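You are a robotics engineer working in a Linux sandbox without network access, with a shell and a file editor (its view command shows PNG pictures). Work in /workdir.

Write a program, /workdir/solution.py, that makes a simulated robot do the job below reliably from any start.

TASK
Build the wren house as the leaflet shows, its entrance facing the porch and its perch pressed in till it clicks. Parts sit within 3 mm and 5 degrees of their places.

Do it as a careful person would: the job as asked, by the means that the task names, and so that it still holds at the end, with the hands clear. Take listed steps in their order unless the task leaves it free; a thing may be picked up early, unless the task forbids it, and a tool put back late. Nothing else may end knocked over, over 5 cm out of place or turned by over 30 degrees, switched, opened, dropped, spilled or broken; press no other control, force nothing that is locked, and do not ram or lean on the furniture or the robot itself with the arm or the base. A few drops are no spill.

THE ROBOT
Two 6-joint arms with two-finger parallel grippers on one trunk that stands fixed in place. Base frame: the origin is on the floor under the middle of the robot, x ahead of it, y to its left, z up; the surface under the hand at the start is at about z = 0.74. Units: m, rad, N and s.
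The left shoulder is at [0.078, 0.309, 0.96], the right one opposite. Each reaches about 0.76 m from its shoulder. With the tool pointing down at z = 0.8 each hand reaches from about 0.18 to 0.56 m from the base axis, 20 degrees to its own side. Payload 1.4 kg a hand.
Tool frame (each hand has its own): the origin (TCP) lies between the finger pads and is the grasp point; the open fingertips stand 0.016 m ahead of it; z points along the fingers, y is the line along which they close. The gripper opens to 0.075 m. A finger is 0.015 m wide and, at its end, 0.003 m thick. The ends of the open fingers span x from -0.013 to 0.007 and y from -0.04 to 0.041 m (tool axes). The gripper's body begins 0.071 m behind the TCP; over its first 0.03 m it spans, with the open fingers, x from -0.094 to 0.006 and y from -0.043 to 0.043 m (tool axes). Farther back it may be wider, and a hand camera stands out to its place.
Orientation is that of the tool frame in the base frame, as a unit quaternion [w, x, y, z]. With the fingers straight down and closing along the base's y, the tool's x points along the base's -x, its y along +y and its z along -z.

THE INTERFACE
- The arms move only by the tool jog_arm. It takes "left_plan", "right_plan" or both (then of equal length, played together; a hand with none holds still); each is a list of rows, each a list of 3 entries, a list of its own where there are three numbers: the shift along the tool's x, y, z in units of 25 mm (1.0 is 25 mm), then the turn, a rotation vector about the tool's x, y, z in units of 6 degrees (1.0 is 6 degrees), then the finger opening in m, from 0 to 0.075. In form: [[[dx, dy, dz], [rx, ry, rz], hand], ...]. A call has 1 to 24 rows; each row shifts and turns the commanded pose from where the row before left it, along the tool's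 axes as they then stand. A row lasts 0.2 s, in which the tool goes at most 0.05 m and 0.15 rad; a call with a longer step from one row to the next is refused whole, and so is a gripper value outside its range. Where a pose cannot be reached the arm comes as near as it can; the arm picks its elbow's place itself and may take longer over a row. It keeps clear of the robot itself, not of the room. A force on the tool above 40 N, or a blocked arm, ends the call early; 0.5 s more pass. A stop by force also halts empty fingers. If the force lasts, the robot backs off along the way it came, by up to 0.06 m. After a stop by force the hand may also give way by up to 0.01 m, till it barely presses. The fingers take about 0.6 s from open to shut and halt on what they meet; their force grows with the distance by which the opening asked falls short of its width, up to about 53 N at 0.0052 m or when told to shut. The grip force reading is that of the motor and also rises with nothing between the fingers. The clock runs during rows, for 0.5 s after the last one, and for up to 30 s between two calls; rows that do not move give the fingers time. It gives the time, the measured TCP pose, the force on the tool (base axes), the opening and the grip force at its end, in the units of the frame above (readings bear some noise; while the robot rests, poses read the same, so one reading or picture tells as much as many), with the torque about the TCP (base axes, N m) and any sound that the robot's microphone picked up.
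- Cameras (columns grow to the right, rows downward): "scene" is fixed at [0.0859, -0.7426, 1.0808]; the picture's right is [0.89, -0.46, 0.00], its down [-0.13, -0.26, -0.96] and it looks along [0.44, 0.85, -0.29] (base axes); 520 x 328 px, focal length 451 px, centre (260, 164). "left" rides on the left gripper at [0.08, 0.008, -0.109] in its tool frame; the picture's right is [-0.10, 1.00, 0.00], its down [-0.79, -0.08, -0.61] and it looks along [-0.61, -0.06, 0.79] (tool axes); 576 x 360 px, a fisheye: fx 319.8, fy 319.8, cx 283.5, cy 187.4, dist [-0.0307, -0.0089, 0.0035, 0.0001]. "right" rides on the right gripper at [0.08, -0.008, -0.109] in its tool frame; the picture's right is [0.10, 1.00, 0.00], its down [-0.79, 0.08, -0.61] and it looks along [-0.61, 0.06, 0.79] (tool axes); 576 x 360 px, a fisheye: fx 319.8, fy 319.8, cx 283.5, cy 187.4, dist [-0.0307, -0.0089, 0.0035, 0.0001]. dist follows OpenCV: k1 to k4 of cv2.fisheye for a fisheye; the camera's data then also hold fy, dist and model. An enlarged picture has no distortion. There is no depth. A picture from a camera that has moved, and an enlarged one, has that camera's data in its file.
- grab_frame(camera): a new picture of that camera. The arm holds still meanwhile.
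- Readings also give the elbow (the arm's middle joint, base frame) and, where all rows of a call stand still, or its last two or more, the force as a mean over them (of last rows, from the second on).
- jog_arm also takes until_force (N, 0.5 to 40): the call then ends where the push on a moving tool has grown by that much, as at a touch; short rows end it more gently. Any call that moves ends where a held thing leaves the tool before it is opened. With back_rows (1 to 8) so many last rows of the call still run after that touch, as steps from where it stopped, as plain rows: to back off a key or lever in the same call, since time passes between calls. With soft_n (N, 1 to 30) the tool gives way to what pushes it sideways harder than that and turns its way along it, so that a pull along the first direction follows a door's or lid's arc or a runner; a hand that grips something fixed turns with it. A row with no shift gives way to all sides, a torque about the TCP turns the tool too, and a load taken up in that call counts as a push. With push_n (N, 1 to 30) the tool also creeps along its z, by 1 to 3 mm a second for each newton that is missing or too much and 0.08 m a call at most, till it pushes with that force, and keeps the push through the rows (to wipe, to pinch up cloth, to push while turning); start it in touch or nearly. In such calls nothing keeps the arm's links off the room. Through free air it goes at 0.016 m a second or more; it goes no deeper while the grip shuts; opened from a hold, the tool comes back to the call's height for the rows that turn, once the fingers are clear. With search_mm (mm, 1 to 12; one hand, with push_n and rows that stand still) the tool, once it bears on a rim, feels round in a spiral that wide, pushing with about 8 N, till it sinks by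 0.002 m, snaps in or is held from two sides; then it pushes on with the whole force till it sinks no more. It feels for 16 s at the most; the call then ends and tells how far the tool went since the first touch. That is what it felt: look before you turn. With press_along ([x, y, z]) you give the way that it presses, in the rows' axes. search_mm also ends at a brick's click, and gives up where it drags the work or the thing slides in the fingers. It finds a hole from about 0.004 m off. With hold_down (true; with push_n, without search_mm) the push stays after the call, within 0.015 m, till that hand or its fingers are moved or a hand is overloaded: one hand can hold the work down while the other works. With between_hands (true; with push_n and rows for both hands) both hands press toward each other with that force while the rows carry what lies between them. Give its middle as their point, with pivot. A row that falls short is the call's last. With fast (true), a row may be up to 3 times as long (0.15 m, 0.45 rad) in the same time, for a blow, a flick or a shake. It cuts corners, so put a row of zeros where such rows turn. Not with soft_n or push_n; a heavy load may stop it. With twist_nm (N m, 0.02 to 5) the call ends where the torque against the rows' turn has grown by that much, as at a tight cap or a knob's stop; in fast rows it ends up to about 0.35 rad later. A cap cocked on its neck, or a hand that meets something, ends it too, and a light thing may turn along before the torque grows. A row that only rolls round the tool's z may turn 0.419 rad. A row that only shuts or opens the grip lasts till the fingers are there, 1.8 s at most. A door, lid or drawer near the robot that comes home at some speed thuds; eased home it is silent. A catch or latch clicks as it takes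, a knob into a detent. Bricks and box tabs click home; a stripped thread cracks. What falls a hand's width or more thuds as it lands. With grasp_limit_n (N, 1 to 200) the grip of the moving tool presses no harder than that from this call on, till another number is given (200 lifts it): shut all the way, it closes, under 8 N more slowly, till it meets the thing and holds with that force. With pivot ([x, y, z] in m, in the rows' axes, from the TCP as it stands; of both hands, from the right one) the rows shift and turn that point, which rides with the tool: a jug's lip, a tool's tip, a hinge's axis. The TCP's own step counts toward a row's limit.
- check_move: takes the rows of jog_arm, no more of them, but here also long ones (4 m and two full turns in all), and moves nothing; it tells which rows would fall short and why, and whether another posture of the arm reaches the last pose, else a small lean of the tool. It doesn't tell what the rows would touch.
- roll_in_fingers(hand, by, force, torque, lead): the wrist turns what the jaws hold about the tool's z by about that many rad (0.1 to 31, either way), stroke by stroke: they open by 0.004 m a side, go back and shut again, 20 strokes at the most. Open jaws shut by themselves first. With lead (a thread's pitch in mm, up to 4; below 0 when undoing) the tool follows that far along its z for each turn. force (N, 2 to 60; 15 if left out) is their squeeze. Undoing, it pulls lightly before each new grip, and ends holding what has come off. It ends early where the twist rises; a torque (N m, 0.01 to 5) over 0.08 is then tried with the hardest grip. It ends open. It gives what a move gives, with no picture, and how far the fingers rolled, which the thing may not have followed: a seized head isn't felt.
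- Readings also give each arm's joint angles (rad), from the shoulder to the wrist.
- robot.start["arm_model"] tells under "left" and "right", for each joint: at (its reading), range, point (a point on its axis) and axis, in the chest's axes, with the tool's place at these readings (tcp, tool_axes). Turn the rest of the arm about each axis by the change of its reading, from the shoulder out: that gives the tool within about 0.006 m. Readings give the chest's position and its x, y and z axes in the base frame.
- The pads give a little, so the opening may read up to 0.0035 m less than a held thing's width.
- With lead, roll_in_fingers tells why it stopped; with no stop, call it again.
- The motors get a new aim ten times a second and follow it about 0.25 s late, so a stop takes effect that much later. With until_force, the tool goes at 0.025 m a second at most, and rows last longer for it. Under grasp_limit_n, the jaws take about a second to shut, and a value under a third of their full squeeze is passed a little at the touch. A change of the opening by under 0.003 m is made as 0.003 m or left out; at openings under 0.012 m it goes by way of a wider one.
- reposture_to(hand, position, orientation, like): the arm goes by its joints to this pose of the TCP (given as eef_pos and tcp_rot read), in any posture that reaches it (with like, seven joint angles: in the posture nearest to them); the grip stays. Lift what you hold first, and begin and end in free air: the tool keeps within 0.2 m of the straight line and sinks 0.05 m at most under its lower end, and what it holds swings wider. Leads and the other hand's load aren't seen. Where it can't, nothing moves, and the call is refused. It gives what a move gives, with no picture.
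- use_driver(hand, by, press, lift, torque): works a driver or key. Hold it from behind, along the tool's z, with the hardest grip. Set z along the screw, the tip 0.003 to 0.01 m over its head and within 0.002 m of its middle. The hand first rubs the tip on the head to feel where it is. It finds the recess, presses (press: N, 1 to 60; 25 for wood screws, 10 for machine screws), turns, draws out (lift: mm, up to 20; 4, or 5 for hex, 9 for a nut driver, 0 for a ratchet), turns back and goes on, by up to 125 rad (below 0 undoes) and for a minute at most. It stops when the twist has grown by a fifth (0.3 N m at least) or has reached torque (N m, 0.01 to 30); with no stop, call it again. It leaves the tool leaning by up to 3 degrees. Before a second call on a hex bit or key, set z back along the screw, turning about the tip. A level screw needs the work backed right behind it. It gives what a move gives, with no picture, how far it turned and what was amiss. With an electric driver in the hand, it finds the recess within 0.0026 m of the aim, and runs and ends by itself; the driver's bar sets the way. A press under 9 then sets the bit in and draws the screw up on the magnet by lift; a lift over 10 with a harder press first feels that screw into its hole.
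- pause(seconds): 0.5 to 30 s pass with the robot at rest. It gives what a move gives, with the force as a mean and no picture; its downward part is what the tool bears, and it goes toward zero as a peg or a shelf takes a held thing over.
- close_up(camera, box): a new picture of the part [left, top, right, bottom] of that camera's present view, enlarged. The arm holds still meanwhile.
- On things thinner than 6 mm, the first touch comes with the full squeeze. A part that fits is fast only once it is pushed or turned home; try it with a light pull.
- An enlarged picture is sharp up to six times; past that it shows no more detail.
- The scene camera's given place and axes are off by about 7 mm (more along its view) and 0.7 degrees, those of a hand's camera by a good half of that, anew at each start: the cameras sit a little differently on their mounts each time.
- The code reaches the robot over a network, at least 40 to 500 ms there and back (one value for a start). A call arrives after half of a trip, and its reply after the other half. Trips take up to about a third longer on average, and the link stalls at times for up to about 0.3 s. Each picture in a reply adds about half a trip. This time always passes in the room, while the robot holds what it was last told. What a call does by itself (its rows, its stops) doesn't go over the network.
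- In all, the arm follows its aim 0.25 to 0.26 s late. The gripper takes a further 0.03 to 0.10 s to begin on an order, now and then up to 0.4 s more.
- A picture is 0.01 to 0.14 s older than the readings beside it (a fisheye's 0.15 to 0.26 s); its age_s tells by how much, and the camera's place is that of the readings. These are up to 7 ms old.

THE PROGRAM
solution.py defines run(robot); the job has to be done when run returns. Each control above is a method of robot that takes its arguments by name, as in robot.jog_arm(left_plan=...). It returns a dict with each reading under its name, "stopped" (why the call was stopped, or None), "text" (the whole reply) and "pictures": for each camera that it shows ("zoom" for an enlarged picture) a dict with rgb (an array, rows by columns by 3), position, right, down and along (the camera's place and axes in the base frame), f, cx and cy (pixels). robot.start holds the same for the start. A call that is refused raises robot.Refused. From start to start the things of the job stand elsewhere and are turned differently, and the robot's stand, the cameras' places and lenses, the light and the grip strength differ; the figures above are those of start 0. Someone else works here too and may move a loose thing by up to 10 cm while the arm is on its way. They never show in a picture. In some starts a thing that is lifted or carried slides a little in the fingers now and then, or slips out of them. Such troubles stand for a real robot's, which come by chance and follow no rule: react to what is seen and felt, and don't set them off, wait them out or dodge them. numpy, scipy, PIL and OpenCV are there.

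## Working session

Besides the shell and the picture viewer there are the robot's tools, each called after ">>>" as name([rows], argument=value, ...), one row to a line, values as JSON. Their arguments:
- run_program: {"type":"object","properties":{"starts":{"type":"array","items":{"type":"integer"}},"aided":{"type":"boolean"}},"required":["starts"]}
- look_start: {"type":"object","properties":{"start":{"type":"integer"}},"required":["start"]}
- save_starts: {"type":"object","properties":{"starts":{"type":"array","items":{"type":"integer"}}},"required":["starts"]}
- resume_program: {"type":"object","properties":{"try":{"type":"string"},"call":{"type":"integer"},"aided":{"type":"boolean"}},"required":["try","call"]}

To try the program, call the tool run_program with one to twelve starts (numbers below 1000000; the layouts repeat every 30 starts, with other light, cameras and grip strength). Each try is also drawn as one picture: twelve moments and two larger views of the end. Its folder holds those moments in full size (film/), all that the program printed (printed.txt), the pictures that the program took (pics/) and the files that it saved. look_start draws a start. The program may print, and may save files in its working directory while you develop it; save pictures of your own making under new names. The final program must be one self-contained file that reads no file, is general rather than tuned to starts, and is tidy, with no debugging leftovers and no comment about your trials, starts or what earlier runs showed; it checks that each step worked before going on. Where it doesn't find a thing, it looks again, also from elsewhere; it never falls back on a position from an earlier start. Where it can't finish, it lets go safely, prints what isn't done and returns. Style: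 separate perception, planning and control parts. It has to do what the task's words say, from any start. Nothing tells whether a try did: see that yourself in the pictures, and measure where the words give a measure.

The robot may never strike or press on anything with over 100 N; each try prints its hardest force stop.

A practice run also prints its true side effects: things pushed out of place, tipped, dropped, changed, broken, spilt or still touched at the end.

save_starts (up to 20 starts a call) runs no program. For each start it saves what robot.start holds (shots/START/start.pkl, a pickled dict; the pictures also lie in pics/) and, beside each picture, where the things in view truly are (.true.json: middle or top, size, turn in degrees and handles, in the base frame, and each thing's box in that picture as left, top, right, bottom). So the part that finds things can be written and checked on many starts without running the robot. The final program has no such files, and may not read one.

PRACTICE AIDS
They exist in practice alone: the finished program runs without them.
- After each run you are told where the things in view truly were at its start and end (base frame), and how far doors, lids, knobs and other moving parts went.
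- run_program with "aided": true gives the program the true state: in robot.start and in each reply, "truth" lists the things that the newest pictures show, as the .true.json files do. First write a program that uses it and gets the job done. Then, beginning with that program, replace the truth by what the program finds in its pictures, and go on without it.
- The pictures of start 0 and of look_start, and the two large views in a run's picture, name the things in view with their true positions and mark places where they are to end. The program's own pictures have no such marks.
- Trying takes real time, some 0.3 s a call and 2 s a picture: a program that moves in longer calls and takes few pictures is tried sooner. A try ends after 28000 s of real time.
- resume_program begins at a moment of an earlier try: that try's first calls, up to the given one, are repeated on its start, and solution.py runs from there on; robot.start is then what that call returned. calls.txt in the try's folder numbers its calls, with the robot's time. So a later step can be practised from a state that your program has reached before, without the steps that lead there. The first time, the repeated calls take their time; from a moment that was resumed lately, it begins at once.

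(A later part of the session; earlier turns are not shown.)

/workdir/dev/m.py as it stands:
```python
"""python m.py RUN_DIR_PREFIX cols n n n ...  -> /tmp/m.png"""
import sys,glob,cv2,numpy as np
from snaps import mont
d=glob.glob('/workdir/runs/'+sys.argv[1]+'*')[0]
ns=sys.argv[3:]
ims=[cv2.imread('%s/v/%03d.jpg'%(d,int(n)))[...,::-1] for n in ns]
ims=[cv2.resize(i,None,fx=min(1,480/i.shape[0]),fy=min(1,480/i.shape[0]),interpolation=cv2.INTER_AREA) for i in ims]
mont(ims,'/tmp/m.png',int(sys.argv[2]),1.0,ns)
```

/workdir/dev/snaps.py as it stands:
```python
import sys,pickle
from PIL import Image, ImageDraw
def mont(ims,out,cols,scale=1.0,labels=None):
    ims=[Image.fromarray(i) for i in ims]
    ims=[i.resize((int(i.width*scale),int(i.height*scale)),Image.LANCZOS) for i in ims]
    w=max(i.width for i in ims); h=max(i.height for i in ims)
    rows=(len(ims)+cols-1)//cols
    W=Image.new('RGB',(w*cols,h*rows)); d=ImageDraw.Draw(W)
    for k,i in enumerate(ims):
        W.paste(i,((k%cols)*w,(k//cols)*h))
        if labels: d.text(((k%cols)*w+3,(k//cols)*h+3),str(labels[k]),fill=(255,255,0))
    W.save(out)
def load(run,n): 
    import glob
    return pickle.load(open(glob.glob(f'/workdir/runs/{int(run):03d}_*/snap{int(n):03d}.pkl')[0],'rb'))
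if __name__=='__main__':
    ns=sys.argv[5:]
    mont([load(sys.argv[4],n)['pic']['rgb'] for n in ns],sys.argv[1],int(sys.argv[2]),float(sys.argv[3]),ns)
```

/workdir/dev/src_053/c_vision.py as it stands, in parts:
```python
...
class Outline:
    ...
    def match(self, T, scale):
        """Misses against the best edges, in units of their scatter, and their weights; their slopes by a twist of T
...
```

View /tmp/m.png

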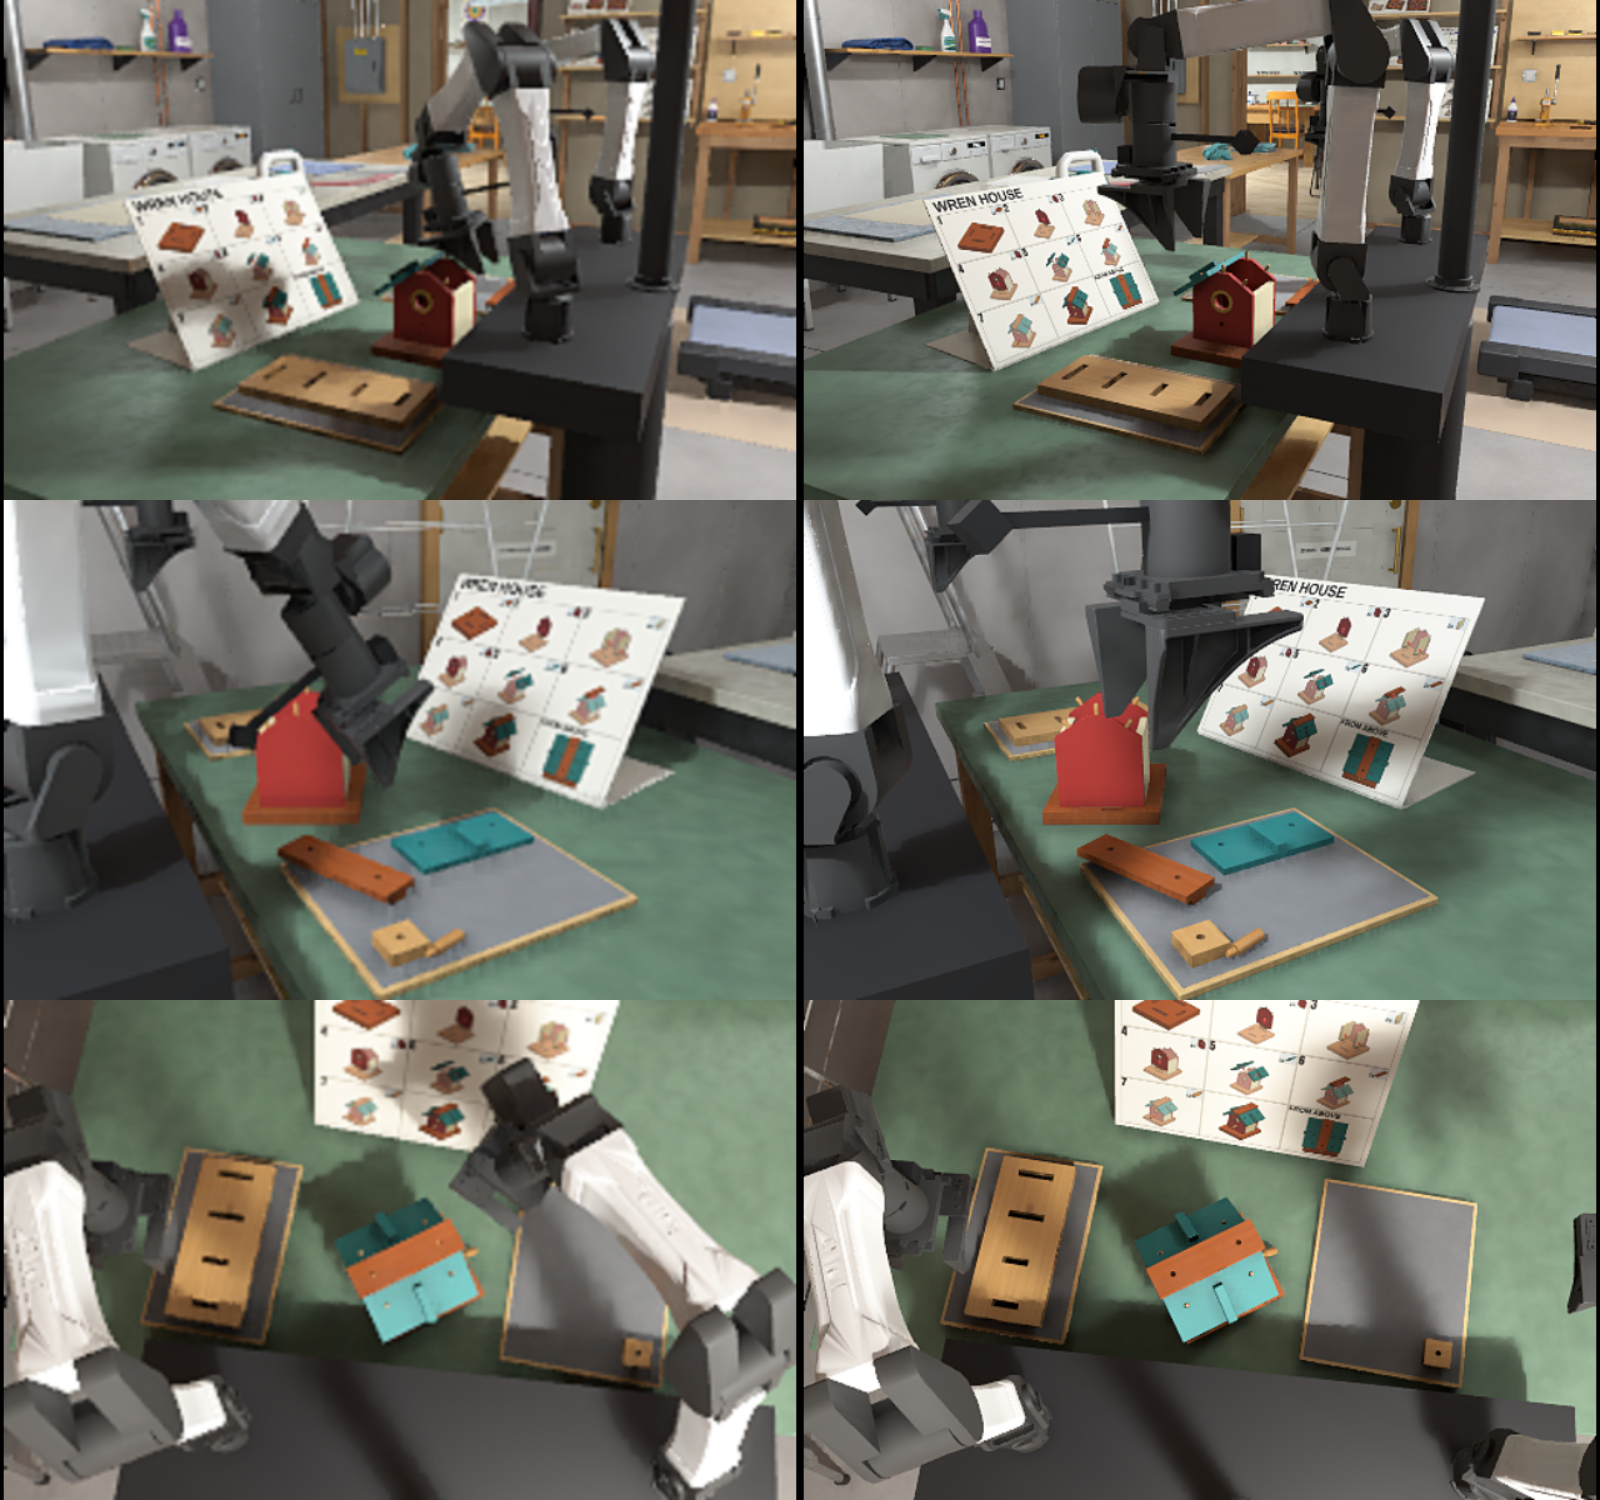

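```bash
cd /workdir/dev; python m.py 053_start433 4 85 86 87 88 89 90 91 93; cp /tmp/m.png /tmp/m1.png; n=$(grep -n "neither" ../runs/053_start415/log.txt | head -1 | cut -d: -f1); sed -n "$((n-4)),\$p" ../runs/053_start415/log.txt | grep -v "WITHDRAW\|sight tray\|sight rack\|sight floor" | cut -c1-250 | tail -60
```

```text
         v094l sight roof panel ok 0.74/151 [-0.3  0.1  0.1  0.1  0.   0. ] s0
 570.7 #273 FETCH roof panel
 570.7 #273 TAKE roof panel grip[ 24.2 -80.1   4.  -88.  -22.   22. ]
       l p[ 247.2  408.7 1006.2] lag[-2.3 -1.3 -1.3  0.  -0.3  0.1] F[ 0.5 -0.1 -0.5] gap 74.6   
       r p[ 247.3 -412.6 1003.3] lag[-0.1 -0.1  0.  -0.   0.  -0. ] F[-0.4  0.3 -0.5] gap 43.9   
       r p[211.4  18.  840.7] lag[-4.   0.8 -0.4 -0.1 -0.1  0.2] F[ 0.8 -0.2  1. ] gap 43.9   
         v095r sight roof panel ok 0.74/132 [ 1.1  1.  -0.9 -0.2 -0.2 -0.4] s2
       r p[192.6  49.8 816.7] lag[ -0.4  -0.4 -15.6   0.3   0.3  -0. ] F[-0.4 -0.8  1.1] gap 43.9   right hand out of reach, approached as far as the arm can: row 6 (row 6: the arm would meet the robot's body; short by 0.006 m and 0.0 rad)
         v096r sight roof panel ok 0.78/145 [ 0.1 -0.   0.5  0.   0.   0. ] s1
       r p[193.1  50.  816.8] lag[ -0.1   0.2 -20.7   0.3   0.4  -0.1] F[-0.4 -1.7  0.6] gap 43.9   right hand out of reach, approached as far as the arm can: row 1 (row 1: the arm would meet the robot's body; short by 0.011 m and 0.0 rad)
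!! the right hand does not get to where it should
       r p[207.4  22.5 841.8] lag[ 0.9 -0.1  0.1 -0.2 -0.2  0.4] F[ 0.3 -0.6 -0.7] gap 43.9   
 591.2 #281 FETCH roof panel
 591.2 #281 TAKE roof panel grip[ 24.2 -80.1   4.  -88.  -22.   22. ]
       r p[207.5  22.5 841.9] lag[ 0.   0.1 -0.1 -0.   0.  -0. ] F[-0.6  0.2 -0.9] gap 43.9   
       r p[208.1  19.9 844.1] lag[ 0.9 -0.3 -0.   0.  -0.1 -0.3] F[ 0.1 -0.4 -1.2] gap 43.9   
       r p[208.1  19.9 844.1] lag[ 0. -0.  0.  0. -0.  0.] F[ 0.1  0.3 -0.8] gap 43.9   
         v097r sight roof panel ok 0.74/138 [ 0.1  0.4 -0.3 -0.1 -0.1 -0.1] s1
       r p[192.1  50.  817.2] lag[  0.5  -0.6 -15.7   0.1   0.1  -0.2] F[ 0.2 -0.1  1.3] gap 43.9   right hand out of reach, approached as far as the arm can: row 6 (row 6: the arm would meet the robot's body; short by 0.005 m and 0.0 rad)
         v098r sight roof panel ok 0.81/150 [ 0.3  0.1  0.5  0.   0.  -0. ] s1
       r p[192.6  51.3 815.7] lag[ -0.1   0.5 -19.1   0.1   0.1  -0.2] F[-1.  -1.5  1.3] gap 43.9   right hand out of reach, approached as far as the arm can: row 1 (row 1: the arm would meet the robot's body; short by 0.009 m and 0.0 rad)
!! the right hand does not get to where it should
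       r p[208.7  20.3 842. ] lag[-0.5 -0.2  0.3 -0.4  0.1 -0. ] F[ 0.6  0.3 -0.7] gap 43.9   
 601.3 #289 FETCH roof panel
 601.3 #289 TAKE roof panel grip[ 24.2 -80.1   4.  -88.  -22.   22. ]
       r p[208.7  20.3 842. ] lag[ 0. -0.  0. -0.  0.  0.] F[ 0.6  0.4 -1.1] gap 43.9   
       r p[208.7  19.3 843.9] lag[ 0.4  0.  -0.7 -0.2  0.  -0.4] F[ 1.5  0.2 -0.7] gap 43.9   
       r p[208.7  19.3 843.9] lag[ 0. -0.  0. -0.  0.  0.] F[ 0.7  0.6 -0.6] gap 43.9   
         v099r sight roof panel ok 0.75/138 [-0.2  0.1 -0.2 -0.1 -0.1 -0.1] s0
       r p[191.9  51.6 814.9] lag[ -0.2  -0.  -13.3   0.1  -0.3   0. ] F[0.1 0.  1.7] gap 43.9   right hand out of reach, approached as far as the arm can: row 7 (row 7: the arm would meet the robot's body; short by 0.01 m and 0.0 rad)
         v100r sight roof panel ok 0.80/146 [ 0.2  0.2  0.1  0.  -0.  -0. ] s1
       r p[192.2  51.5 814.7] lag[ -0.4   0.2 -18.3   0.1  -0.3   0. ] F[-0.6 -0.8  1.3] gap 43.9   right hand out of reach, approached as far as the arm can: row 1 (row 1: the arm would meet the robot's body; short by 0.009 m and 0.0 rad)
!! the right hand does not get to where it should
       r p[208.1  22.2 842.2] lag[ 1.   0.7  0.8 -0.3  0.2  0. ] F[ 0.2  1.4 -1.8] gap 43.9   
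 611.5 #297 FETCH roof panel
 611.5 #297 TAKE roof panel grip[ 24.2 -80.1   4.  -88.  -22.   22. ]
       r p[208.   22.1 842.4] lag[ 0.1 -0.1 -0.1  0.1 -0.   0. ] F[ 0.2  0.6 -1.2] gap 43.9   
       r p[208.5  19.5 842.8] lag[-0.1 -0.   0.1 -0.   0.  -0. ] F[ 0.2  0.9 -0.9] gap 43.9   
       r p[208.5  19.5 842.9] lag[ 0.1  0.  -0.1  0.  -0.   0. ] F[ 0.7  0.3 -1.2] gap 43.9   
         v101r sight roof panel ok 0.75/139 [-0.   0.2 -0.1 -0.  -0.1 -0.1] s0
       r p[192.1  48.8 815.6] lag[ -1.   -1.3 -15.8   0.5   0.   -0. ] F[-0.1 -2.1  0.5] gap 43.9   right hand out of reach, approached as far as the arm can: row 6 (row 6: the arm would meet the robot's body; short by 0.005 m and 0.0 rad)
         v102r sight roof panel ok 0.79/146 [ 0.1 -0.   0.4  0.   0.  -0. ] s0
       r p[192.1  49.  815.6] lag[ -0.8  -1.1 -20.7   0.5   0.   -0.1] F[-0.2  0.8  1. ] gap 43.9   right hand out of reach, approached as far as the arm can: row 1 (row 1: the arm would meet the robot's body; short by 0.011 m and 0.0 rad)
!! the right hand does not get to where it should
       r p[208.4  18.4 842.3] lag[-0.1  0.1  0.1 -0.3  0.1  0.1] F[-0.6  0.7 -1. ] gap 43.9   
 621.5 #305 FETCH roof panel
 621.5 #305 TAKE roof panel grip[ 24.2 -80.1   4.  -88.  -22.   22. ]
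       r p[208.6  18.5 842.4] lag[ 0.1  0.2 -0.  -0.   0.  -0. ] F[-0.4  0.3 -1.2] gap 43.9   
       r p[207.7  19.5 843.1] lag[ 0.6 -0.6  0.1  0.2 -0.2 -0.4] F[ 1.1  0.2 -1.3] gap 43.9   
       r p[207.7  19.5 843.1] lag[-0. -0.  0.  0.  0. -0.] F[ 1.1  0.6 -0.9] gap 43.9   
         v103r sight roof panel ok 0.75/141 [ 0.4  0.3  0.1  0.  -0.1 -0.1] s1
       r p[192.1  52.  815.6] lag[  0.5   0.6 -13.7   0.2   0.4  -0. ] F[-0.7 -0.6  0.2] gap 43.9   right hand out of reach, approached as far as the arm can: row 7 (row 7: the arm would meet the robot's body; short by 0.01 m and 0.0 rad)
         v104r sight roof panel ok 0.82/150 [ 0.1 -0.   0.4  0.   0.  -0. ] s1
       r p[191.9  52.3 815.5] lag[  0.8   0.6 -18.3   0.2   0.4  -0.1] F[-0.5 -0.5  0.6] gap 43.9   right hand out of reach, approached as far as the arm can: row 1 (row 1: the arm would meet the robot's body; short by 0.01 m and 0.0 rad)
!! the right hand does not get to where it should
       r p[207.6  22.4 842.4] lag[ 0.9  0.3  0.8 -0.3 -0.3  0. ] F[ 0.5  0.1 -1.2] gap 43.9   
 631.9 #313 FINISH 
       r p[ 245.8 -413.9 1005.3] lag[-0.8 -4.  -0.3  0.  -0.   0.1] F[-0.9  0.8 -1.4] gap 43.9   
!! Not in place: roof panel, ridge beam, perch.
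errors {'left': array([-1.1,  0. , -0.4,  2.1, -1.4, -2.4,  0. ,  0. ,  0.1,  0.6,  1.3,  0. ]), 'right': array([ 0.2,  0.5, -0.6, -0.4, -1.8,  1.5,  0. ,  0. ,  0. ,  0.9,  1.4,  0. ])} cpu 175.49468084
```

View /tmp/m1.png

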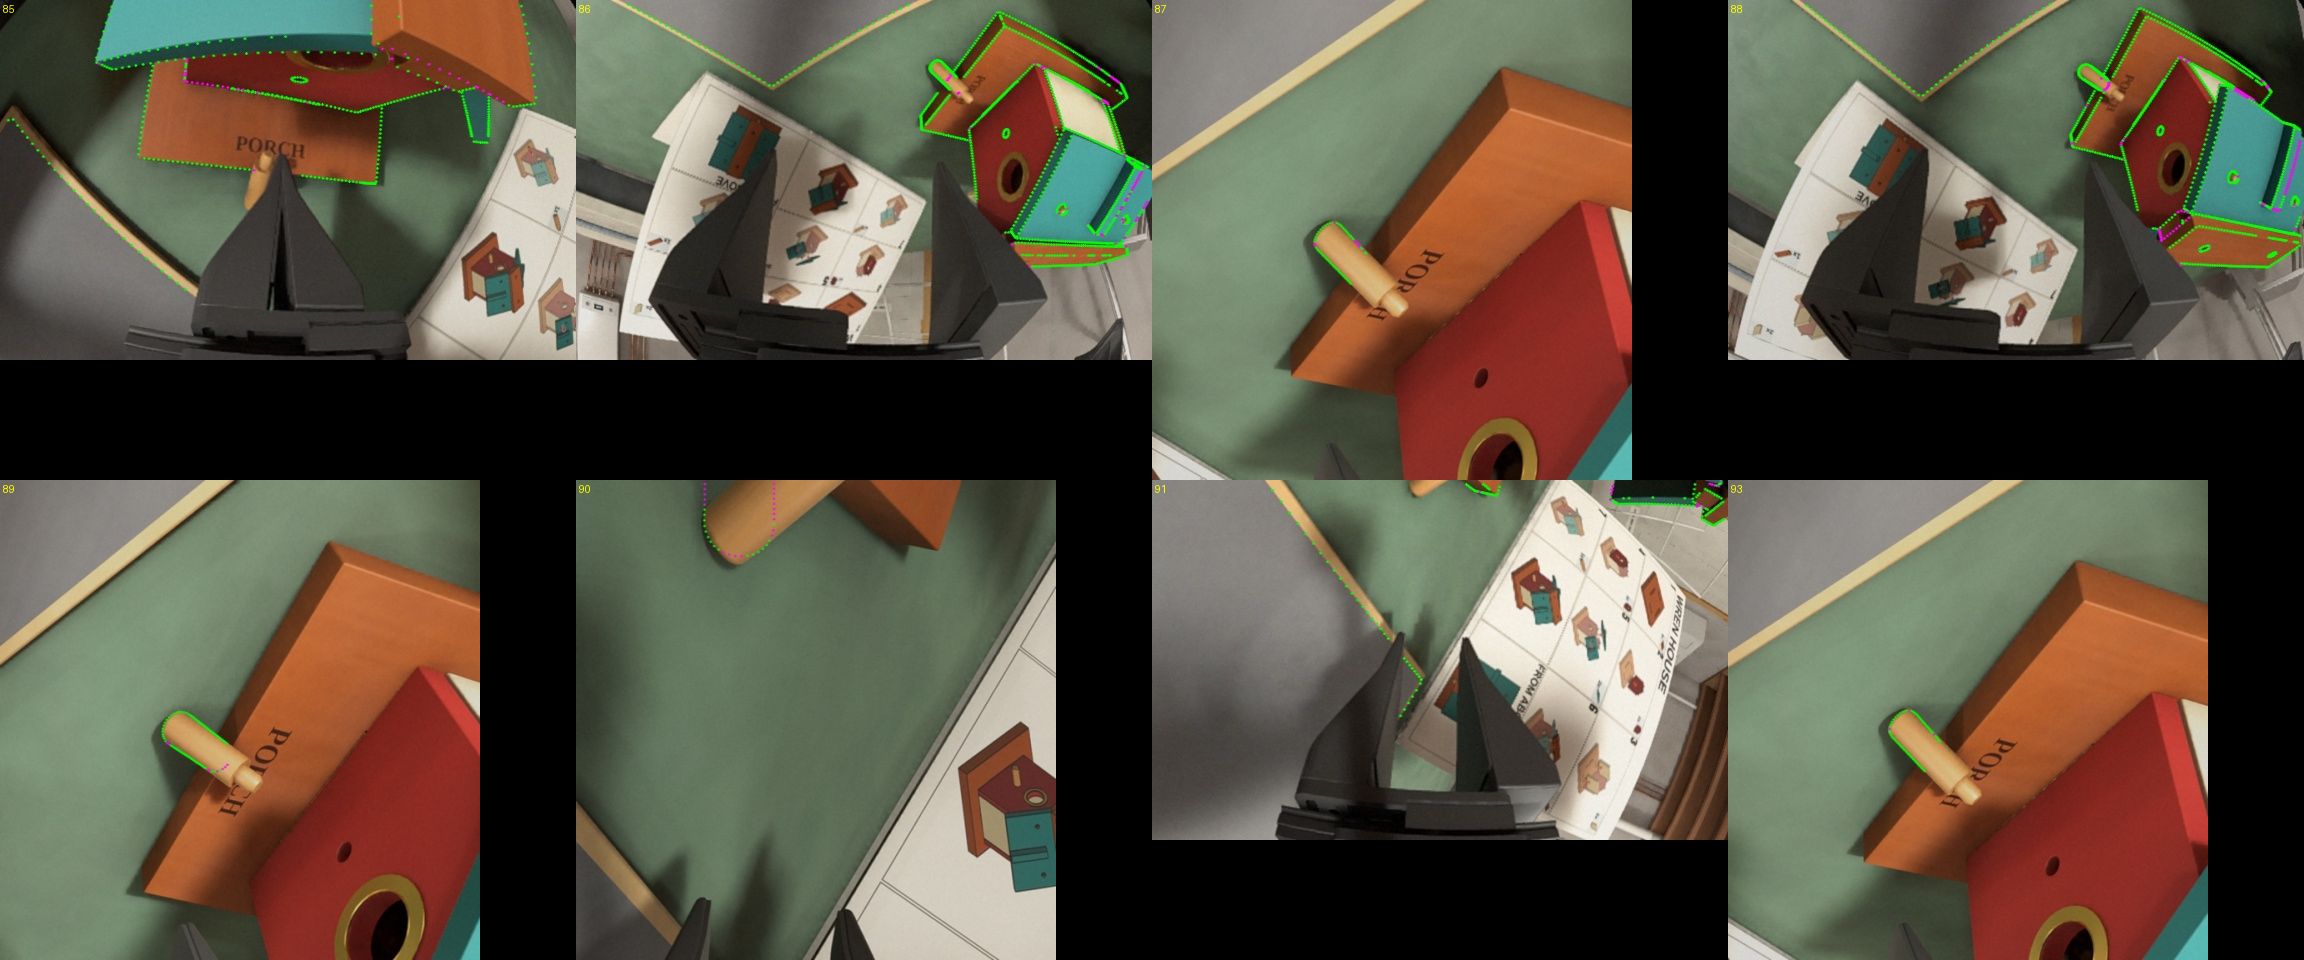

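```bash
cd /workdir; python - <<'EOF'
import glob,re
tot=0
for d in sorted(glob.glob('runs/0[3-5]*')):
    try: L=open(d+'/log.txt').read().split('\n')
    except: continue
    if len(L)<200: continue
    tot+=1
    for i,l in enumerate(L):
        if l.startswith('!!') and 'slipped' in l and not any('DROP' in x for x in L[max(0,i-8):i]):
            heads=[x for x in L[:i] if re.match(r' *\d+\.\d #',x)]
            nxt=[x for x in L[i:] if re.match(r' *\d+\.\d #',x)][0]
            tk=[x for x in heads if 'TAKE' in x][-1]
            after=heads[len(heads)-1-heads[::-1].index(tk)+1:]
            t0=float(after[0].split()[0]) if after else 0
            print(d[5:],l[7:22],'dt %.1f'%(float(nxt.split()[0])-t0),[a.split()[2] for a in after],L[i-1][7:32],re.sub(r'.*gap','',L[i-1])[:40], 'FAILED' if any('Not in place' in x for x in L[-6:]) else '')
print(tot)
EOF
```

```text
030_start142 entrance gable  dt 8.3 ['WITHDRAW', 'DELIVER'] l p[ 481.1  278.  1070.5]  0.0  stopped in row 15 (left hand): the 
034_start0 plain gable sli dt 2.4 ['WITHDRAW'] l p[537.5 358.5 919.2] la  0.0  stopped in row 5 (left hand): the  
034_start7 plain gable sli dt 1.7 ['WITHDRAW'] l p[528.3 277.9 794.7] la  0.0  stopped in row 5 (left hand): the  
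034_start7 plain gable sli dt 5.2 ['WITHDRAW', 'DELIVER'] l p[520.  233.1 895. ] la  0.0  stopped in row 10 (left hand): the 
034_start7 roof panel slip dt 5.3 ['WITHDRAW', 'DELIVER'] l p[469.6 -23.6 917.3] la  0.0  stopped in row 10 (left hand): the 
035_start263 roof panel slip dt 3.3 ['WITHDRAW', 'DELIVER'] r p[ 516.1 -175.5  825. ]  0.0  stopped in row 8 (right hand): the 
035_start267 perch slipped o dt 5.7 ['WITHDRAW', 'DELIVER'] r p[ 362.8 -257.4  794. ]  0.0  stopped in row 16 (right hand): th 
040_start12 in place: wall, dt 1.7 ['WITHDRAW'] r p[431.2  31.1 902.7] la  34.0    
041_start15 in place: roof  dt 366.4 ['WITHDRAW', 'DELIVER', 'WITHDRAW', 'WITHDRAW', 'FIND', 'FETCH', 'NUDGE', 'WITHDRAW', 'FIND', 'FETCH', 'NUDGE', 'WITHDRAW', 'FIND', 'FETCH', 'NUDGE', 'WITHDRAW', 'FIND', 'FETCH', 'NUDGE', 'WITHDRAW', 'FIND', 'FETCH', 'NUDGE', 'WITHDRAW', 'FIND', 'FETCH', 'NUDGE', 'WITHDRAW', 'FIND', 'FETCH', 'NUDGE', 'WITHDRAW', 'FIND', 'FETCH', 'NUDGE', 'WITHDRAW', 'FIND', 'FETCH', 'NUDGE', 'WITHDRAW', 'FIND', 'FETCH', 'NUDGE', 'WITHDRAW', 'FIND', 'FETCH', 'NUDGE', 'WITHDRAW', 'FIND', 'FETCH', 'NUDGE', 'WITHDRAW'] r p[513.5 -15.9 791. ] la  36.0    
041_start23 ridge beam slip dt 1.7 ['WITHDRAW'] r p[ 328.1 -198.8  804.3]  0.0  stopped in row 4 (right hand): the 
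049_start302 roof panel slip dt 2.0 ['WITHDRAW'] l p[ 369.  -145.1  795. ]  0.0  stopped in row 3 (left hand): the  
049_start302 roof panel slip dt 4.5 ['WITHDRAW', 'DELIVER'] l p[448.9 -76.5 873.2] la  0.0  stopped in row 8 (left hand): the  
049_start302 ridge beam slip dt 1.8 ['WITHDRAW'] l p[ 247.1 -177.3  804.5]  0.0  stopped in row 4 (left hand): the  
049_start327 roof panel slip dt 3.7 ['WITHDRAW', 'DELIVER'] r p[ 541.1 -271.8  852.6]  0.0  stopped in row 6 (right hand): the 
051_start340 ridge beam slip dt 4.0 ['WITHDRAW', 'DELIVER'] l p[424.   45.9 957. ] la  0.0  stopped in row 9 (left hand): the  
051_start342 perch slipped o dt 4.4 ['WITHDRAW', 'DELIVER', 'REGRIP', 'LAY_DOWN'] r p[ 386.4 -201.1  785. ]  0.0  stopped in row 8 (right hand): the 
051_start368 roof panel slip dt 2.8 ['WITHDRAW', 'DELIVER'] r p[ 501.8 -159.4  817.8]  0.0  stopped in row 4 (right hand): the 
052_start403 wall slipped ou dt 7.2 ['WITHDRAW', 'DELIVER'] l p[410.5 209.5 947.1] la  0.0  stopped in row 19 (left hand): the 
052_start403 perch slipped o dt 5.2 ['WITHDRAW', 'DELIVER'] r p[ 272.8 -172.7  794. ]  0.0  stopped in row 14 (right hand): th 
052_start419 ridge beam slip dt 3.8 ['WITHDRAW', 'DELIVER'] r p[ 437.5 -147.6  911.6]  0.0  stopped in row 9 (right hand): the 
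052_start419 ridge beam slip dt 1.5 ['WITHDRAW'] r p[ 488.7 -224.2  793.7]  0.0  stopped in row 4 (right hand): the 
053_start409 wall slipped ou dt 7.5 ['WITHDRAW', 'DELIVER'] l p[478.1 240.4 885.9] la  0.0  stopped in row 20 (left hand): the FAILED
92
```

```bash
cd /workdir; cat src/c_vision.py
```

```text
from b_parts import *

# ======================================================================================================================
# Perception: finding the models in pictures
# ======================================================================================================================

# Colours, as lines with a width in the plane (log R/G, log B/G), once the bench top has been balanced to BENCH_HUE
BENCH_HUE = np.array([-0.17, -0.19])
HUES = {"orange": ((0.45, -0.36), (0.74, -0.80), 0.085), "red": ((0.80, -0.07), (1.40, -0.30), 0.13),
        "cream": ((0.03, -0.17), (0.14, -0.33), 0.06), "teal": ((-0.50, -0.02), (-1.30, -0.05), 0.10),
        "wood": ((0.22, -0.36), (0.50, -0.78), 0.065), "grey": ((0.0, 0.03), (0.15, -0.11), 0.06)}

# What overexposure or sheen makes of them: the line's far end, its width, and the brightness at which that begins
GLARES = {"cream": ((-0.03, 0.0), 0.06, 200), "wood": ((0.05, -0.3), 0.065, 200), "red": ((0.55, -0.05), 0.13, 200),
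          "teal": ((-0.2, -0.02), 0.05, 55)}


def hue_of(rgb):
    logs = np.log(rgb + 6.0)
    return logs[..., [0, 2]] - logs[..., 1:2]


def colour_cast(pictures):
    """How far the colour of the green bench top lies off its usual one in these pictures."""
    rgb = np.vstack([cv2.blur(p["rgb"].astype(np.float32), (3, 3))[::2, ::2].reshape(-1, 3) for p in pictures])
    hue = hue_of(rgb[rgb.max(1) > 45])
    a, b = hue.T
    green = (a < -0.03) & (a > -0.45) & (a + b < -0.24) & (a + b > -0.48)
    return np.median(hue[green], axis=0) - BENCH_HUE if green.sum() > 500 else np.zeros(2)


def camera_of(picture):
    axes = np.array([picture["right"], picture["down"], picture["along"]]).T
    return pose(Rotation.from_matrix(axes).as_matrix(), picture["position"])


class View:
    """One picture of a hand's camera, taken at the joint angles q with the fingers gap apart.

    camera and tool are the poses of these two in the base frame, as far as they are known.
    """

    def __init__(self, picture, cast, hand, q, gap):
        self.rgb = picture["rgb"].astype(np.float32)
        self.size = np.array(self.rgb.shape[1::-1])
        self.f = np.array([picture["f"], picture.get("fy", picture["f"])], float)
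        self.dist = picture["dist"] if picture.get("model") == "fisheye" else None
        self.centre = np.array([picture["cx"], picture["cy"]], float) - 0.5
        self.hue = hue_of(cv2.GaussianBlur(self.rgb, (0, 0), 0.8)) - np.float32(cast)
        slopes = gaussian_filter1d(cv2.blur(self.rgb, (1, 3))[::8], 0.8, axis=1, order=1)
        self.grain = np.median(np.linalg.norm(slopes, axis=2))
        self.hand, self.q, self.fingers = hand, q, hand_shape(round(gap, 4))
        self.camera, self.tool, self._maps = SAME, None, {}

    def own_hand(self):
        return [] if self.tool is None else [(self.fingers, self.tool)]

    def _bend(self, angle):
        k, a2 = self.dist, angle * angle
        return angle * (1 + a2 * (k[0] + a2 * (k[1] + a2 * (k[2] + a2 * k[3]))))

    def project(self, P):
        """The pixels of points given in the camera's frame."""
        if self.dist is None:
            return P[..., :2] / np.maximum(P[..., 2:], 1e-3) * self.f + self.centre
        r = np.hypot(P[..., 0], P[..., 1]) + 1e-9
        bent = self._bend(np.minimum(np.arctan2(r, P[..., 2]), 1.5))
        return P[..., :2] * (bent / r)[..., None] * self.f + self.centre

    def rays(self, pixels):
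        m = (np.asarray(pixels, float) - self.centre) / self.f
        if self.dist is None:
            return unit(np.c_[m, np.ones(len(m))])
        r = np.linalg.norm(m, axis=1, keepdims=True) + 1e-12
        angle = r.copy()
        for _ in range(6):
            angle += r - self._bend(angle)
        return np.c_[m / r * np.sin(angle), np.cos(angle)]

    def inside(self, pixels, margin=3):
        return ((pixels > margin) & (pixels < self.size - 1 - margin)).all(-1)

    def _near_hues(self, a, b, width):
        d = np.subtract(b, a, dtype=np.float32)
        u, v = self.hue[..., 0] - np.float32(a[0]), self.hue[..., 1] - np.float32(a[1])
        s = np.clip((u * d[0] + v * d[1]) / (d @ d), 0, 1)
        return np.exp(-((u - s * d[0]) ** 2 + (v - s * d[1]) ** 2) / np.float32(2 * width ** 2))

    def likeness(self, colour):
        """For each pixel, from 0 to 1, how well it has that colour. The dowel is of wood, and orange in the shade."""
        if colour == "dowel" and colour not in self._maps:
            shade = np.clip(1.8 - self.rgb.max(2) / 80, 0, 0.7)
            self._maps[colour] = np.maximum(self.likeness("wood"), shade * self.likeness("orange"))
        if colour not in self._maps:
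            light, dark, width = HUES[colour]
            self._maps[colour] = self._near_hues(light, dark, width)
            if colour in GLARES:
                pale, width, bright = GLARES[colour]
                glare = np.clip((self.rgb.max(2) - bright) / 20, 0, 1) * self._near_hues(light, pale, width)
                self._maps[colour] = np.maximum(self._maps[colour], glare)
        return self._maps[colour]

    def covered(self, bodies):
        """A picture that is 1 where these bodies, a list of (shape, pose), appear."""
        rows, columns = np.mgrid[0.5:self.size[1]:2, 0.5:self.size[0]:2]
        if "rays" not in self._maps:
            self._maps["rays"] = self.rays(np.c_[columns.ravel(), rows.ravel()])
        mask = hidden(2 * self._maps["rays"], placed(bodies, inv(self.camera)), 0).reshape(rows.shape)
        mask = cv2.resize(mask.astype(np.float32), self.rgb.shape[1::-1], interpolation=cv2.INTER_NEAREST)
        return cv2.dilate(mask, np.ones((5, 5)))

    def filling(self, shape, T, masked):
        """How much of where a shape at T would appear has its colour, outside of a mask."""
        inside = cv2.erode(self.covered([(shape, T)]), np.ones((7, 7))) * (1 - self.covered(self.own_hand()))
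        return (inside * (self.likeness(shape.main_colour) > 0.3) * (1 - masked)).sum() / (inside.sum() + 1)

    def shows(self, points, bodies):
        """Which of these points lie well inside the picture, and behind none of the bodies."""
        P = apply(inv(self.camera), points)
        return self.inside(self.project(P), 20) & ~hidden(P, placed(bodies + self.own_hand(), inv(self.camera)))


def sample(image, pixels):
    return cv2.remap(image, pixels.astype(np.float32), None, cv2.INTER_LINEAR, borderMode=cv2.BORDER_REPLICATE)


def hidden(P, bodies, slack=0.0008):
    """Which of the points P lie behind one of the bodies, all in the camera's frame."""
    reach = np.linalg.norm(P, axis=1)
    rays = P / reach[:, None]
    out = np.zeros(len(P), bool)
    for shape, T in bodies:
        middle = apply(T, shape.middle)
        near = np.flatnonzero(~out & (middle @ middle - (rays @ middle) ** 2 < shape.radius ** 2))
        if not len(near):
            continue
        eye, local = -T[:3, 3] @ T[:3, :3], rays[near] @ T[:3, :3]
        for planes in shape.solids:
            rate = local @ planes[:, :3].T
            rate[np.abs(rate) < 1e-9] = 1e-9
            t = -(planes[:, :3] @ eye + planes[:, 3]) / rate
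            enter = np.where(rate < 0, t, 0.0).max(1)
            leave = np.minimum(np.where(rate > 0, t, np.inf).min(1), reach[near])
            out[near[leave - enter > slack]] = True
    return out


def placed(group, T):
    return [(shape, T @ S) for shape, S in group]


class Outline:
    """The edge points of a group, a list of (shape, pose), that a view should show when the group stands at T."""

    def __init__(self, view, group, T, others=(), whole=False):
        self.view, self.to_camera = view, inv(view.camera)
        T = self.to_camera @ T
        bodies, rows = placed(group, T), []
        for (shape, S), (_, W) in zip(group, bodies):
            sight = unit(-W[:3, 3] @ W[:3, :3] - shape.points)
            f1, f2 = (shape.n1 * sight).sum(1), (shape.n2 * sight).sum(1)
            front, back = np.maximum(f1, f2), np.minimum(f1, f2)
            crease = (shape.kind == SHARP) & (back > 0)
            keep = np.where(shape.kind == RIM, f1 > 0.25, (front > 0) & ((back <= 0) | (crease & (back > 0.1))))
            outward = np.where(shape.kind[:, None] == RIM, shape.n2, shape.n1 + shape.n2)
            rows.append(np.c_[apply(S, shape.points), shape.along @ S[:3, :3].T, outward @ S[:3, :3].T,
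                              shape.kind, crease, shape.colour][keep])
        rows = np.vstack(rows)
        P = apply(T, rows[:, :3])
        keep = (P[:, 2] > 0.02) & (whole | view.inside(view.project(P)))
        keep[keep] = ~hidden(P[keep], bodies + placed([*others, *([] if whole else view.own_hand())], self.to_camera))
        rays = unit(P) @ T[:3, :3]
        across = np.cross(rays, rows[:, 3:6])
        keep &= np.linalg.norm(across, axis=1) > 0.2
        rows, P, across = rows[keep], P[keep], unit(across[keep])
        self.points, self.pixels = rows[:, :3], view.project(P)
        self.across = across * np.where((across * rows[:, 6:9]).sum(1) < 0, -1, 1)[:, None]
        step, out = (view.project(P + 1e-4 * v @ T[:3, :3].T) - self.pixels for v in (rows[:, 3:6], self.across))
        normal = unit(step[:, ::-1] * [1, -1] + 1e-12)
        self.normal = normal * np.where((out * normal).sum(1) < 0, -1, 1)[:, None]
        self.per_mm = view.f[0] * MM / np.linalg.norm(P, axis=1)
        self.rim, self.crease, self.colour = rows[:, 9] == RIM, rows[:, 10] > 0, rows[:, 11].astype(int)

    def __len__(self):
        return len(self.points)

    def likeness(self, pixels, rows=slice(None)):
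        """How well the pixels, a row of them for each point, have that point's colour."""
        out = np.zeros(pixels.shape[:2], np.float32)
        for colour in np.unique(self.colour[rows]):
            mine = self.colour[rows] == colour
            out[mine] = sample(self.view.likeness(COLOURS[colour]), pixels[mine])
        return out

    def silhouette(self, count):
        """The indices of about so many points on the outer contour."""
        rows = np.flatnonzero(~self.crease & ~self.rim)
        return rows[::max(1, len(rows) // count)]

    def find_edges(self, reach):
        """Finds, across each point, the three likeliest edges: their offsets in pixels and their merits."""
        pad = 7
        s = np.arange(-2 * reach - pad, 2 * reach + pad + 1) * 0.5
        line = self.pixels[:, None] + s[None, :, None] * self.normal[:, None]
        side = self.normal[:, None, ::-1] * [1, -1]
        rgb = sum(sample(self.view.rgb, line + k * side) for k in (-1.0, 0.0, 1.0)) / 3
        slope = np.linalg.norm(gaussian_filter1d(rgb, 1.4, axis=1, order=1), axis=2) * 2
        strength = np.maximum(slope - 2 * self.view.grain, 0) / (gaussian_filter1d(rgb.max(2), 6, axis=1) + 25)
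        self.lit = rgb[:, len(s) // 2 - 4].max(1) > 32
        like = self.likeness(line)
        inner = np.maximum(np.roll(like, 4, 1), np.roll(like, 7, 1))
        outer = np.minimum(np.roll(like, -4, 1), np.roll(like, -7, 1))
        self.wrong_colour = self.lit & (inner[:, len(s) // 2] < 0.3)
        fits = np.where(self.crease[:, None], 0.6 * np.minimum(inner, outer),
                        inner * np.where(self.rim[:, None], 1.0, 1 - 0.75 * outer))
        merit = fits * strength / (strength + 0.04) * (strength > 0.005)
        before, after = np.roll(slope, 1, 1), np.roll(slope, -1, 1)
        merit[(slope < before) | (slope <= after) | ~self.view.inside(line, 1)] = 0
        merit[:, :pad] = merit[:, -pad:] = 0
        offsets = s + 0.25 * (before - after) / np.minimum(before - 2 * slope + after, -1e-6)
        best = np.argsort(-merit, axis=1)[:, :3]
        self.merit = np.take_along_axis(merit, best, 1)
        self.offsets = np.where(self.merit > 0.02, np.take_along_axis(offsets, best, 1), 1e3)

    def match(self, T, scale):
        """Misses against the best edges, in units of their scatter, and their weights; their slopes by a twist of T
        and by the usual swelling of a contour in a picture."""
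        T = self.to_camera @ T
        P = apply(T, self.points)
        pixels = self.view.project(P)
        scatter = np.maximum(scale, np.hypot(0.9, 0.3 * self.per_mm))[:, None]
        slopes = np.stack([((self.view.project(P + 1e-5 * axis) - pixels) * self.normal).sum(1) / 1e-5
                           for axis in T[:3, :3].T], 1) / scatter
        misses = (self.offsets - ((pixels - self.pixels) * self.normal).sum(1)[:, None]) / scatter
        weights = self.merit / (1 + misses ** 2) ** 2
        pick = np.argmax(weights, 1)[:, None]
        swelling = ~self.crease * np.hypot(0.35, 0.15 * self.per_mm) / scatter[:, 0]
        return (np.take_along_axis(misses, pick, 1)[:, 0], np.take_along_axis(weights, pick, 1)[:, 0],
                np.c_[slopes, np.cross(self.points, slopes), swelling])

    def promise(self):
        """About the information that a fit of this outline would give."""
        J = np.c_[self.across / MM, np.cross(self.points, self.across) / MM, 0.25 * ~self.crease]
        return without_swelling(J.T * np.where(self.crease, 0.2, 1.0) @ J)[:6, :6]


def without_swelling(normal):
    """Takes the unknown swelling, the seventh unknown, out of normal equations."""
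    return normal - np.outer(normal[:, 6], normal[6]) / (normal[6, 6] + 1)


class Fit:
    """The pose near a guess at which the edges of a group lie best on those in the views.

    share is the part of its visible contour that was found, and count the number of points; detail weighs all the
    points, inner edges included. information and pull are the curvature and the slope of the evidence, by a twist.
    """

    TRUST = 0.4

    def __init__(self, views, group, guess, covariance, others=(), reach=14, prior=None):
        prior, stiffness = guess if prior is None else prior, np.linalg.inv(covariance)
        self.pose, self.outlines, self.count, self.share, self.detail = guess, [], 0, 0.0, 0.0
        self.information, self.pull = np.zeros((6, 6)), np.zeros(6)
        for reach in [r for r in (24, 14, 7) if r <= reach] + [4, 3]:
            self.outlines = [o for o in (Outline(view, group, self.pose, others) for view in views) if len(o)]
            if not self.outlines:
                return
            for outline in self.outlines:
                outline.find_edges(reach)
            for scale in np.geomspace(0.7, 0.3, 4) * reach:
                self._weigh(scale)
                strain = stiffness @ twist_of(inv(prior) @ self.pose)
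                self.pose = self.pose @ twist(np.linalg.solve(self.information + stiffness, self.pull - strain))
        miss, weight = self._weigh(0)
        found = (np.abs(miss) < 1.3) & (weight > 0.03)
        crease, rim, lit, wrong = np.hstack([(o.crease, o.rim, o.lit, o.wrong_colour) for o in self.outlines])
        contour = ~crease & (found | lit)
        self.count, self.share = int(found[contour].sum()), float(found[contour].sum() / max(1, contour.sum()))
        self.detail = float((1 + rim) @ np.where(found, 1, -0.3 - 1.2 * wrong))

    def _weigh(self, scale):
        miss, weight, J = (np.concatenate(x) for x in zip(*(o.match(self.pose, scale) for o in self.outlines)))
        normal = without_swelling(J.T * weight * self.TRUST @ np.c_[J, miss])
        self.information, self.pull = normal[:6, :6], normal[:6, 7]
        return miss, weight

    @property
    def merit(self):
        """Grows with the points found and falls with those missed."""
        return self.count * (1 - 1.5 * (1 / max(self.share, 0.01) - 1))


def align_by_colour(view, group, T, degrees, others=()):
    """Turns a group about the camera, by up to so many degrees, till its contour has its colour just inside."""
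    outline = Outline(view, group, T, others)
    rows = outline.silhouette(250)
    if len(rows) < 20:
        return T
    rays = unit(apply(outline.to_camera @ T, outline.points[rows]))
    middle = unit(rays.mean(0))
    u = unit(np.cross(middle, [0, 1, 0]))
    grid = np.radians(np.linspace(-degrees, degrees, 29))
    turns = np.array([a * u + b * np.cross(middle, u) for a in grid for b in grid])
    pixels = view.project(rays[:, None] + np.cross(turns[None], rays[:, None]))
    depth = (grid[1] - grid[0]) * view.f[0] * outline.normal[rows, None]
    score = sum(outline.likeness(pixels - k * depth, rows) - outline.likeness(pixels + k * depth, rows)
                for k in (0.8, 1.6))
    score = (score * view.inside(pixels)).mean(0) - 0.1 * (turns ** 2).sum(1) / grid[-1] ** 2
    return view.camera @ pose(rot(turns[np.argmax(score)])) @ outline.to_camera @ T


def coloured_spots(view, colour, height, step, masked):
    """The cells of a level grid at that height which the view shows in this colour, outside of a mask."""
    mask = (view.likeness(colour) > 0.45) & (masked + view.covered(view.own_hand()) == 0)
    rows, columns = np.nonzero(cv2.dilate(cv2.erode(mask.astype(np.uint8), np.ones((5, 5))), np.ones((13, 13))))
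    rays = view.rays(np.c_[columns, rows]) @ view.camera[:3, :3].T
    reach = (height - view.camera[2, 3]) / np.minimum(rays[:, 2], -1e-6)
    spots = (view.camera[:3, 3] + reach[:, None] * rays)[(reach > 0) & (reach < 0.62)]
    spots = spots[(spots[:, 0] < 0.9) & (np.abs(spots[:, 1]) < 0.7), :2]
    return np.unique(np.round(spots / step), axis=0) * step


def rate_poses(views, group, rest, spots, headings, step, known):
    """(score, pose) of likely poses of a group that lies as rest does, with rest's origin at one of the spots.

    A pose is judged by the colours just inside and just outside of its contour, but where the known bodies are.
    """
    open_parts = [1 - view.covered(known + view.own_hand()) for view in views]
    tiles = np.floor(spots / max(0.13, 12 * step))
    rated = []
    for tile in np.unique(tiles, axis=0):
        mine = np.c_[spots, np.zeros(len(spots))][(tiles == tile).all(1)]
        middle = mine.mean(0)
        for heading in headings:
            T = pose(None, middle) @ turn("z", heading) @ rest
            score = np.zeros(len(mine))
            for view, open_part in zip(views, open_parts):
                outline = Outline(view, group, T, whole=True)
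                rows = outline.silhouette(45)
                if len(rows) < 10:
                    continue
                moves = (mine - middle) @ outline.to_camera[:3, :3].T
                inner, outer = (view.project(apply(outline.to_camera @ T, outline.points[rows] + k * step *
                                                   outline.across[rows])[:, None] + moves) for k in (-1.1, 1.1))
                seen = view.inside(inner) * view.inside(outer) * sample(open_part, inner) * sample(open_part, outer)
                score += (seen * (outline.likeness(inner, rows) - outline.likeness(outer, rows) - 0.25)).mean(0)
            rated += [(score[k], pose(None, mine[k] - middle) @ T) for k in np.argsort(-score)[:2]]
    return rated


def likeliest(rated, step, count):
    """So many of the rated poses, none of them close to a better one."""
    best = []
    for score, T in sorted(rated, key=lambda row: -row[0]):
        if score <= 0.06 or len(best) == count:
            break
        if all(mm * MM > 3 * step or degrees > 25 for mm, degrees in (apart(T, other) for other in best)):
            best.append(T)
    return best
```

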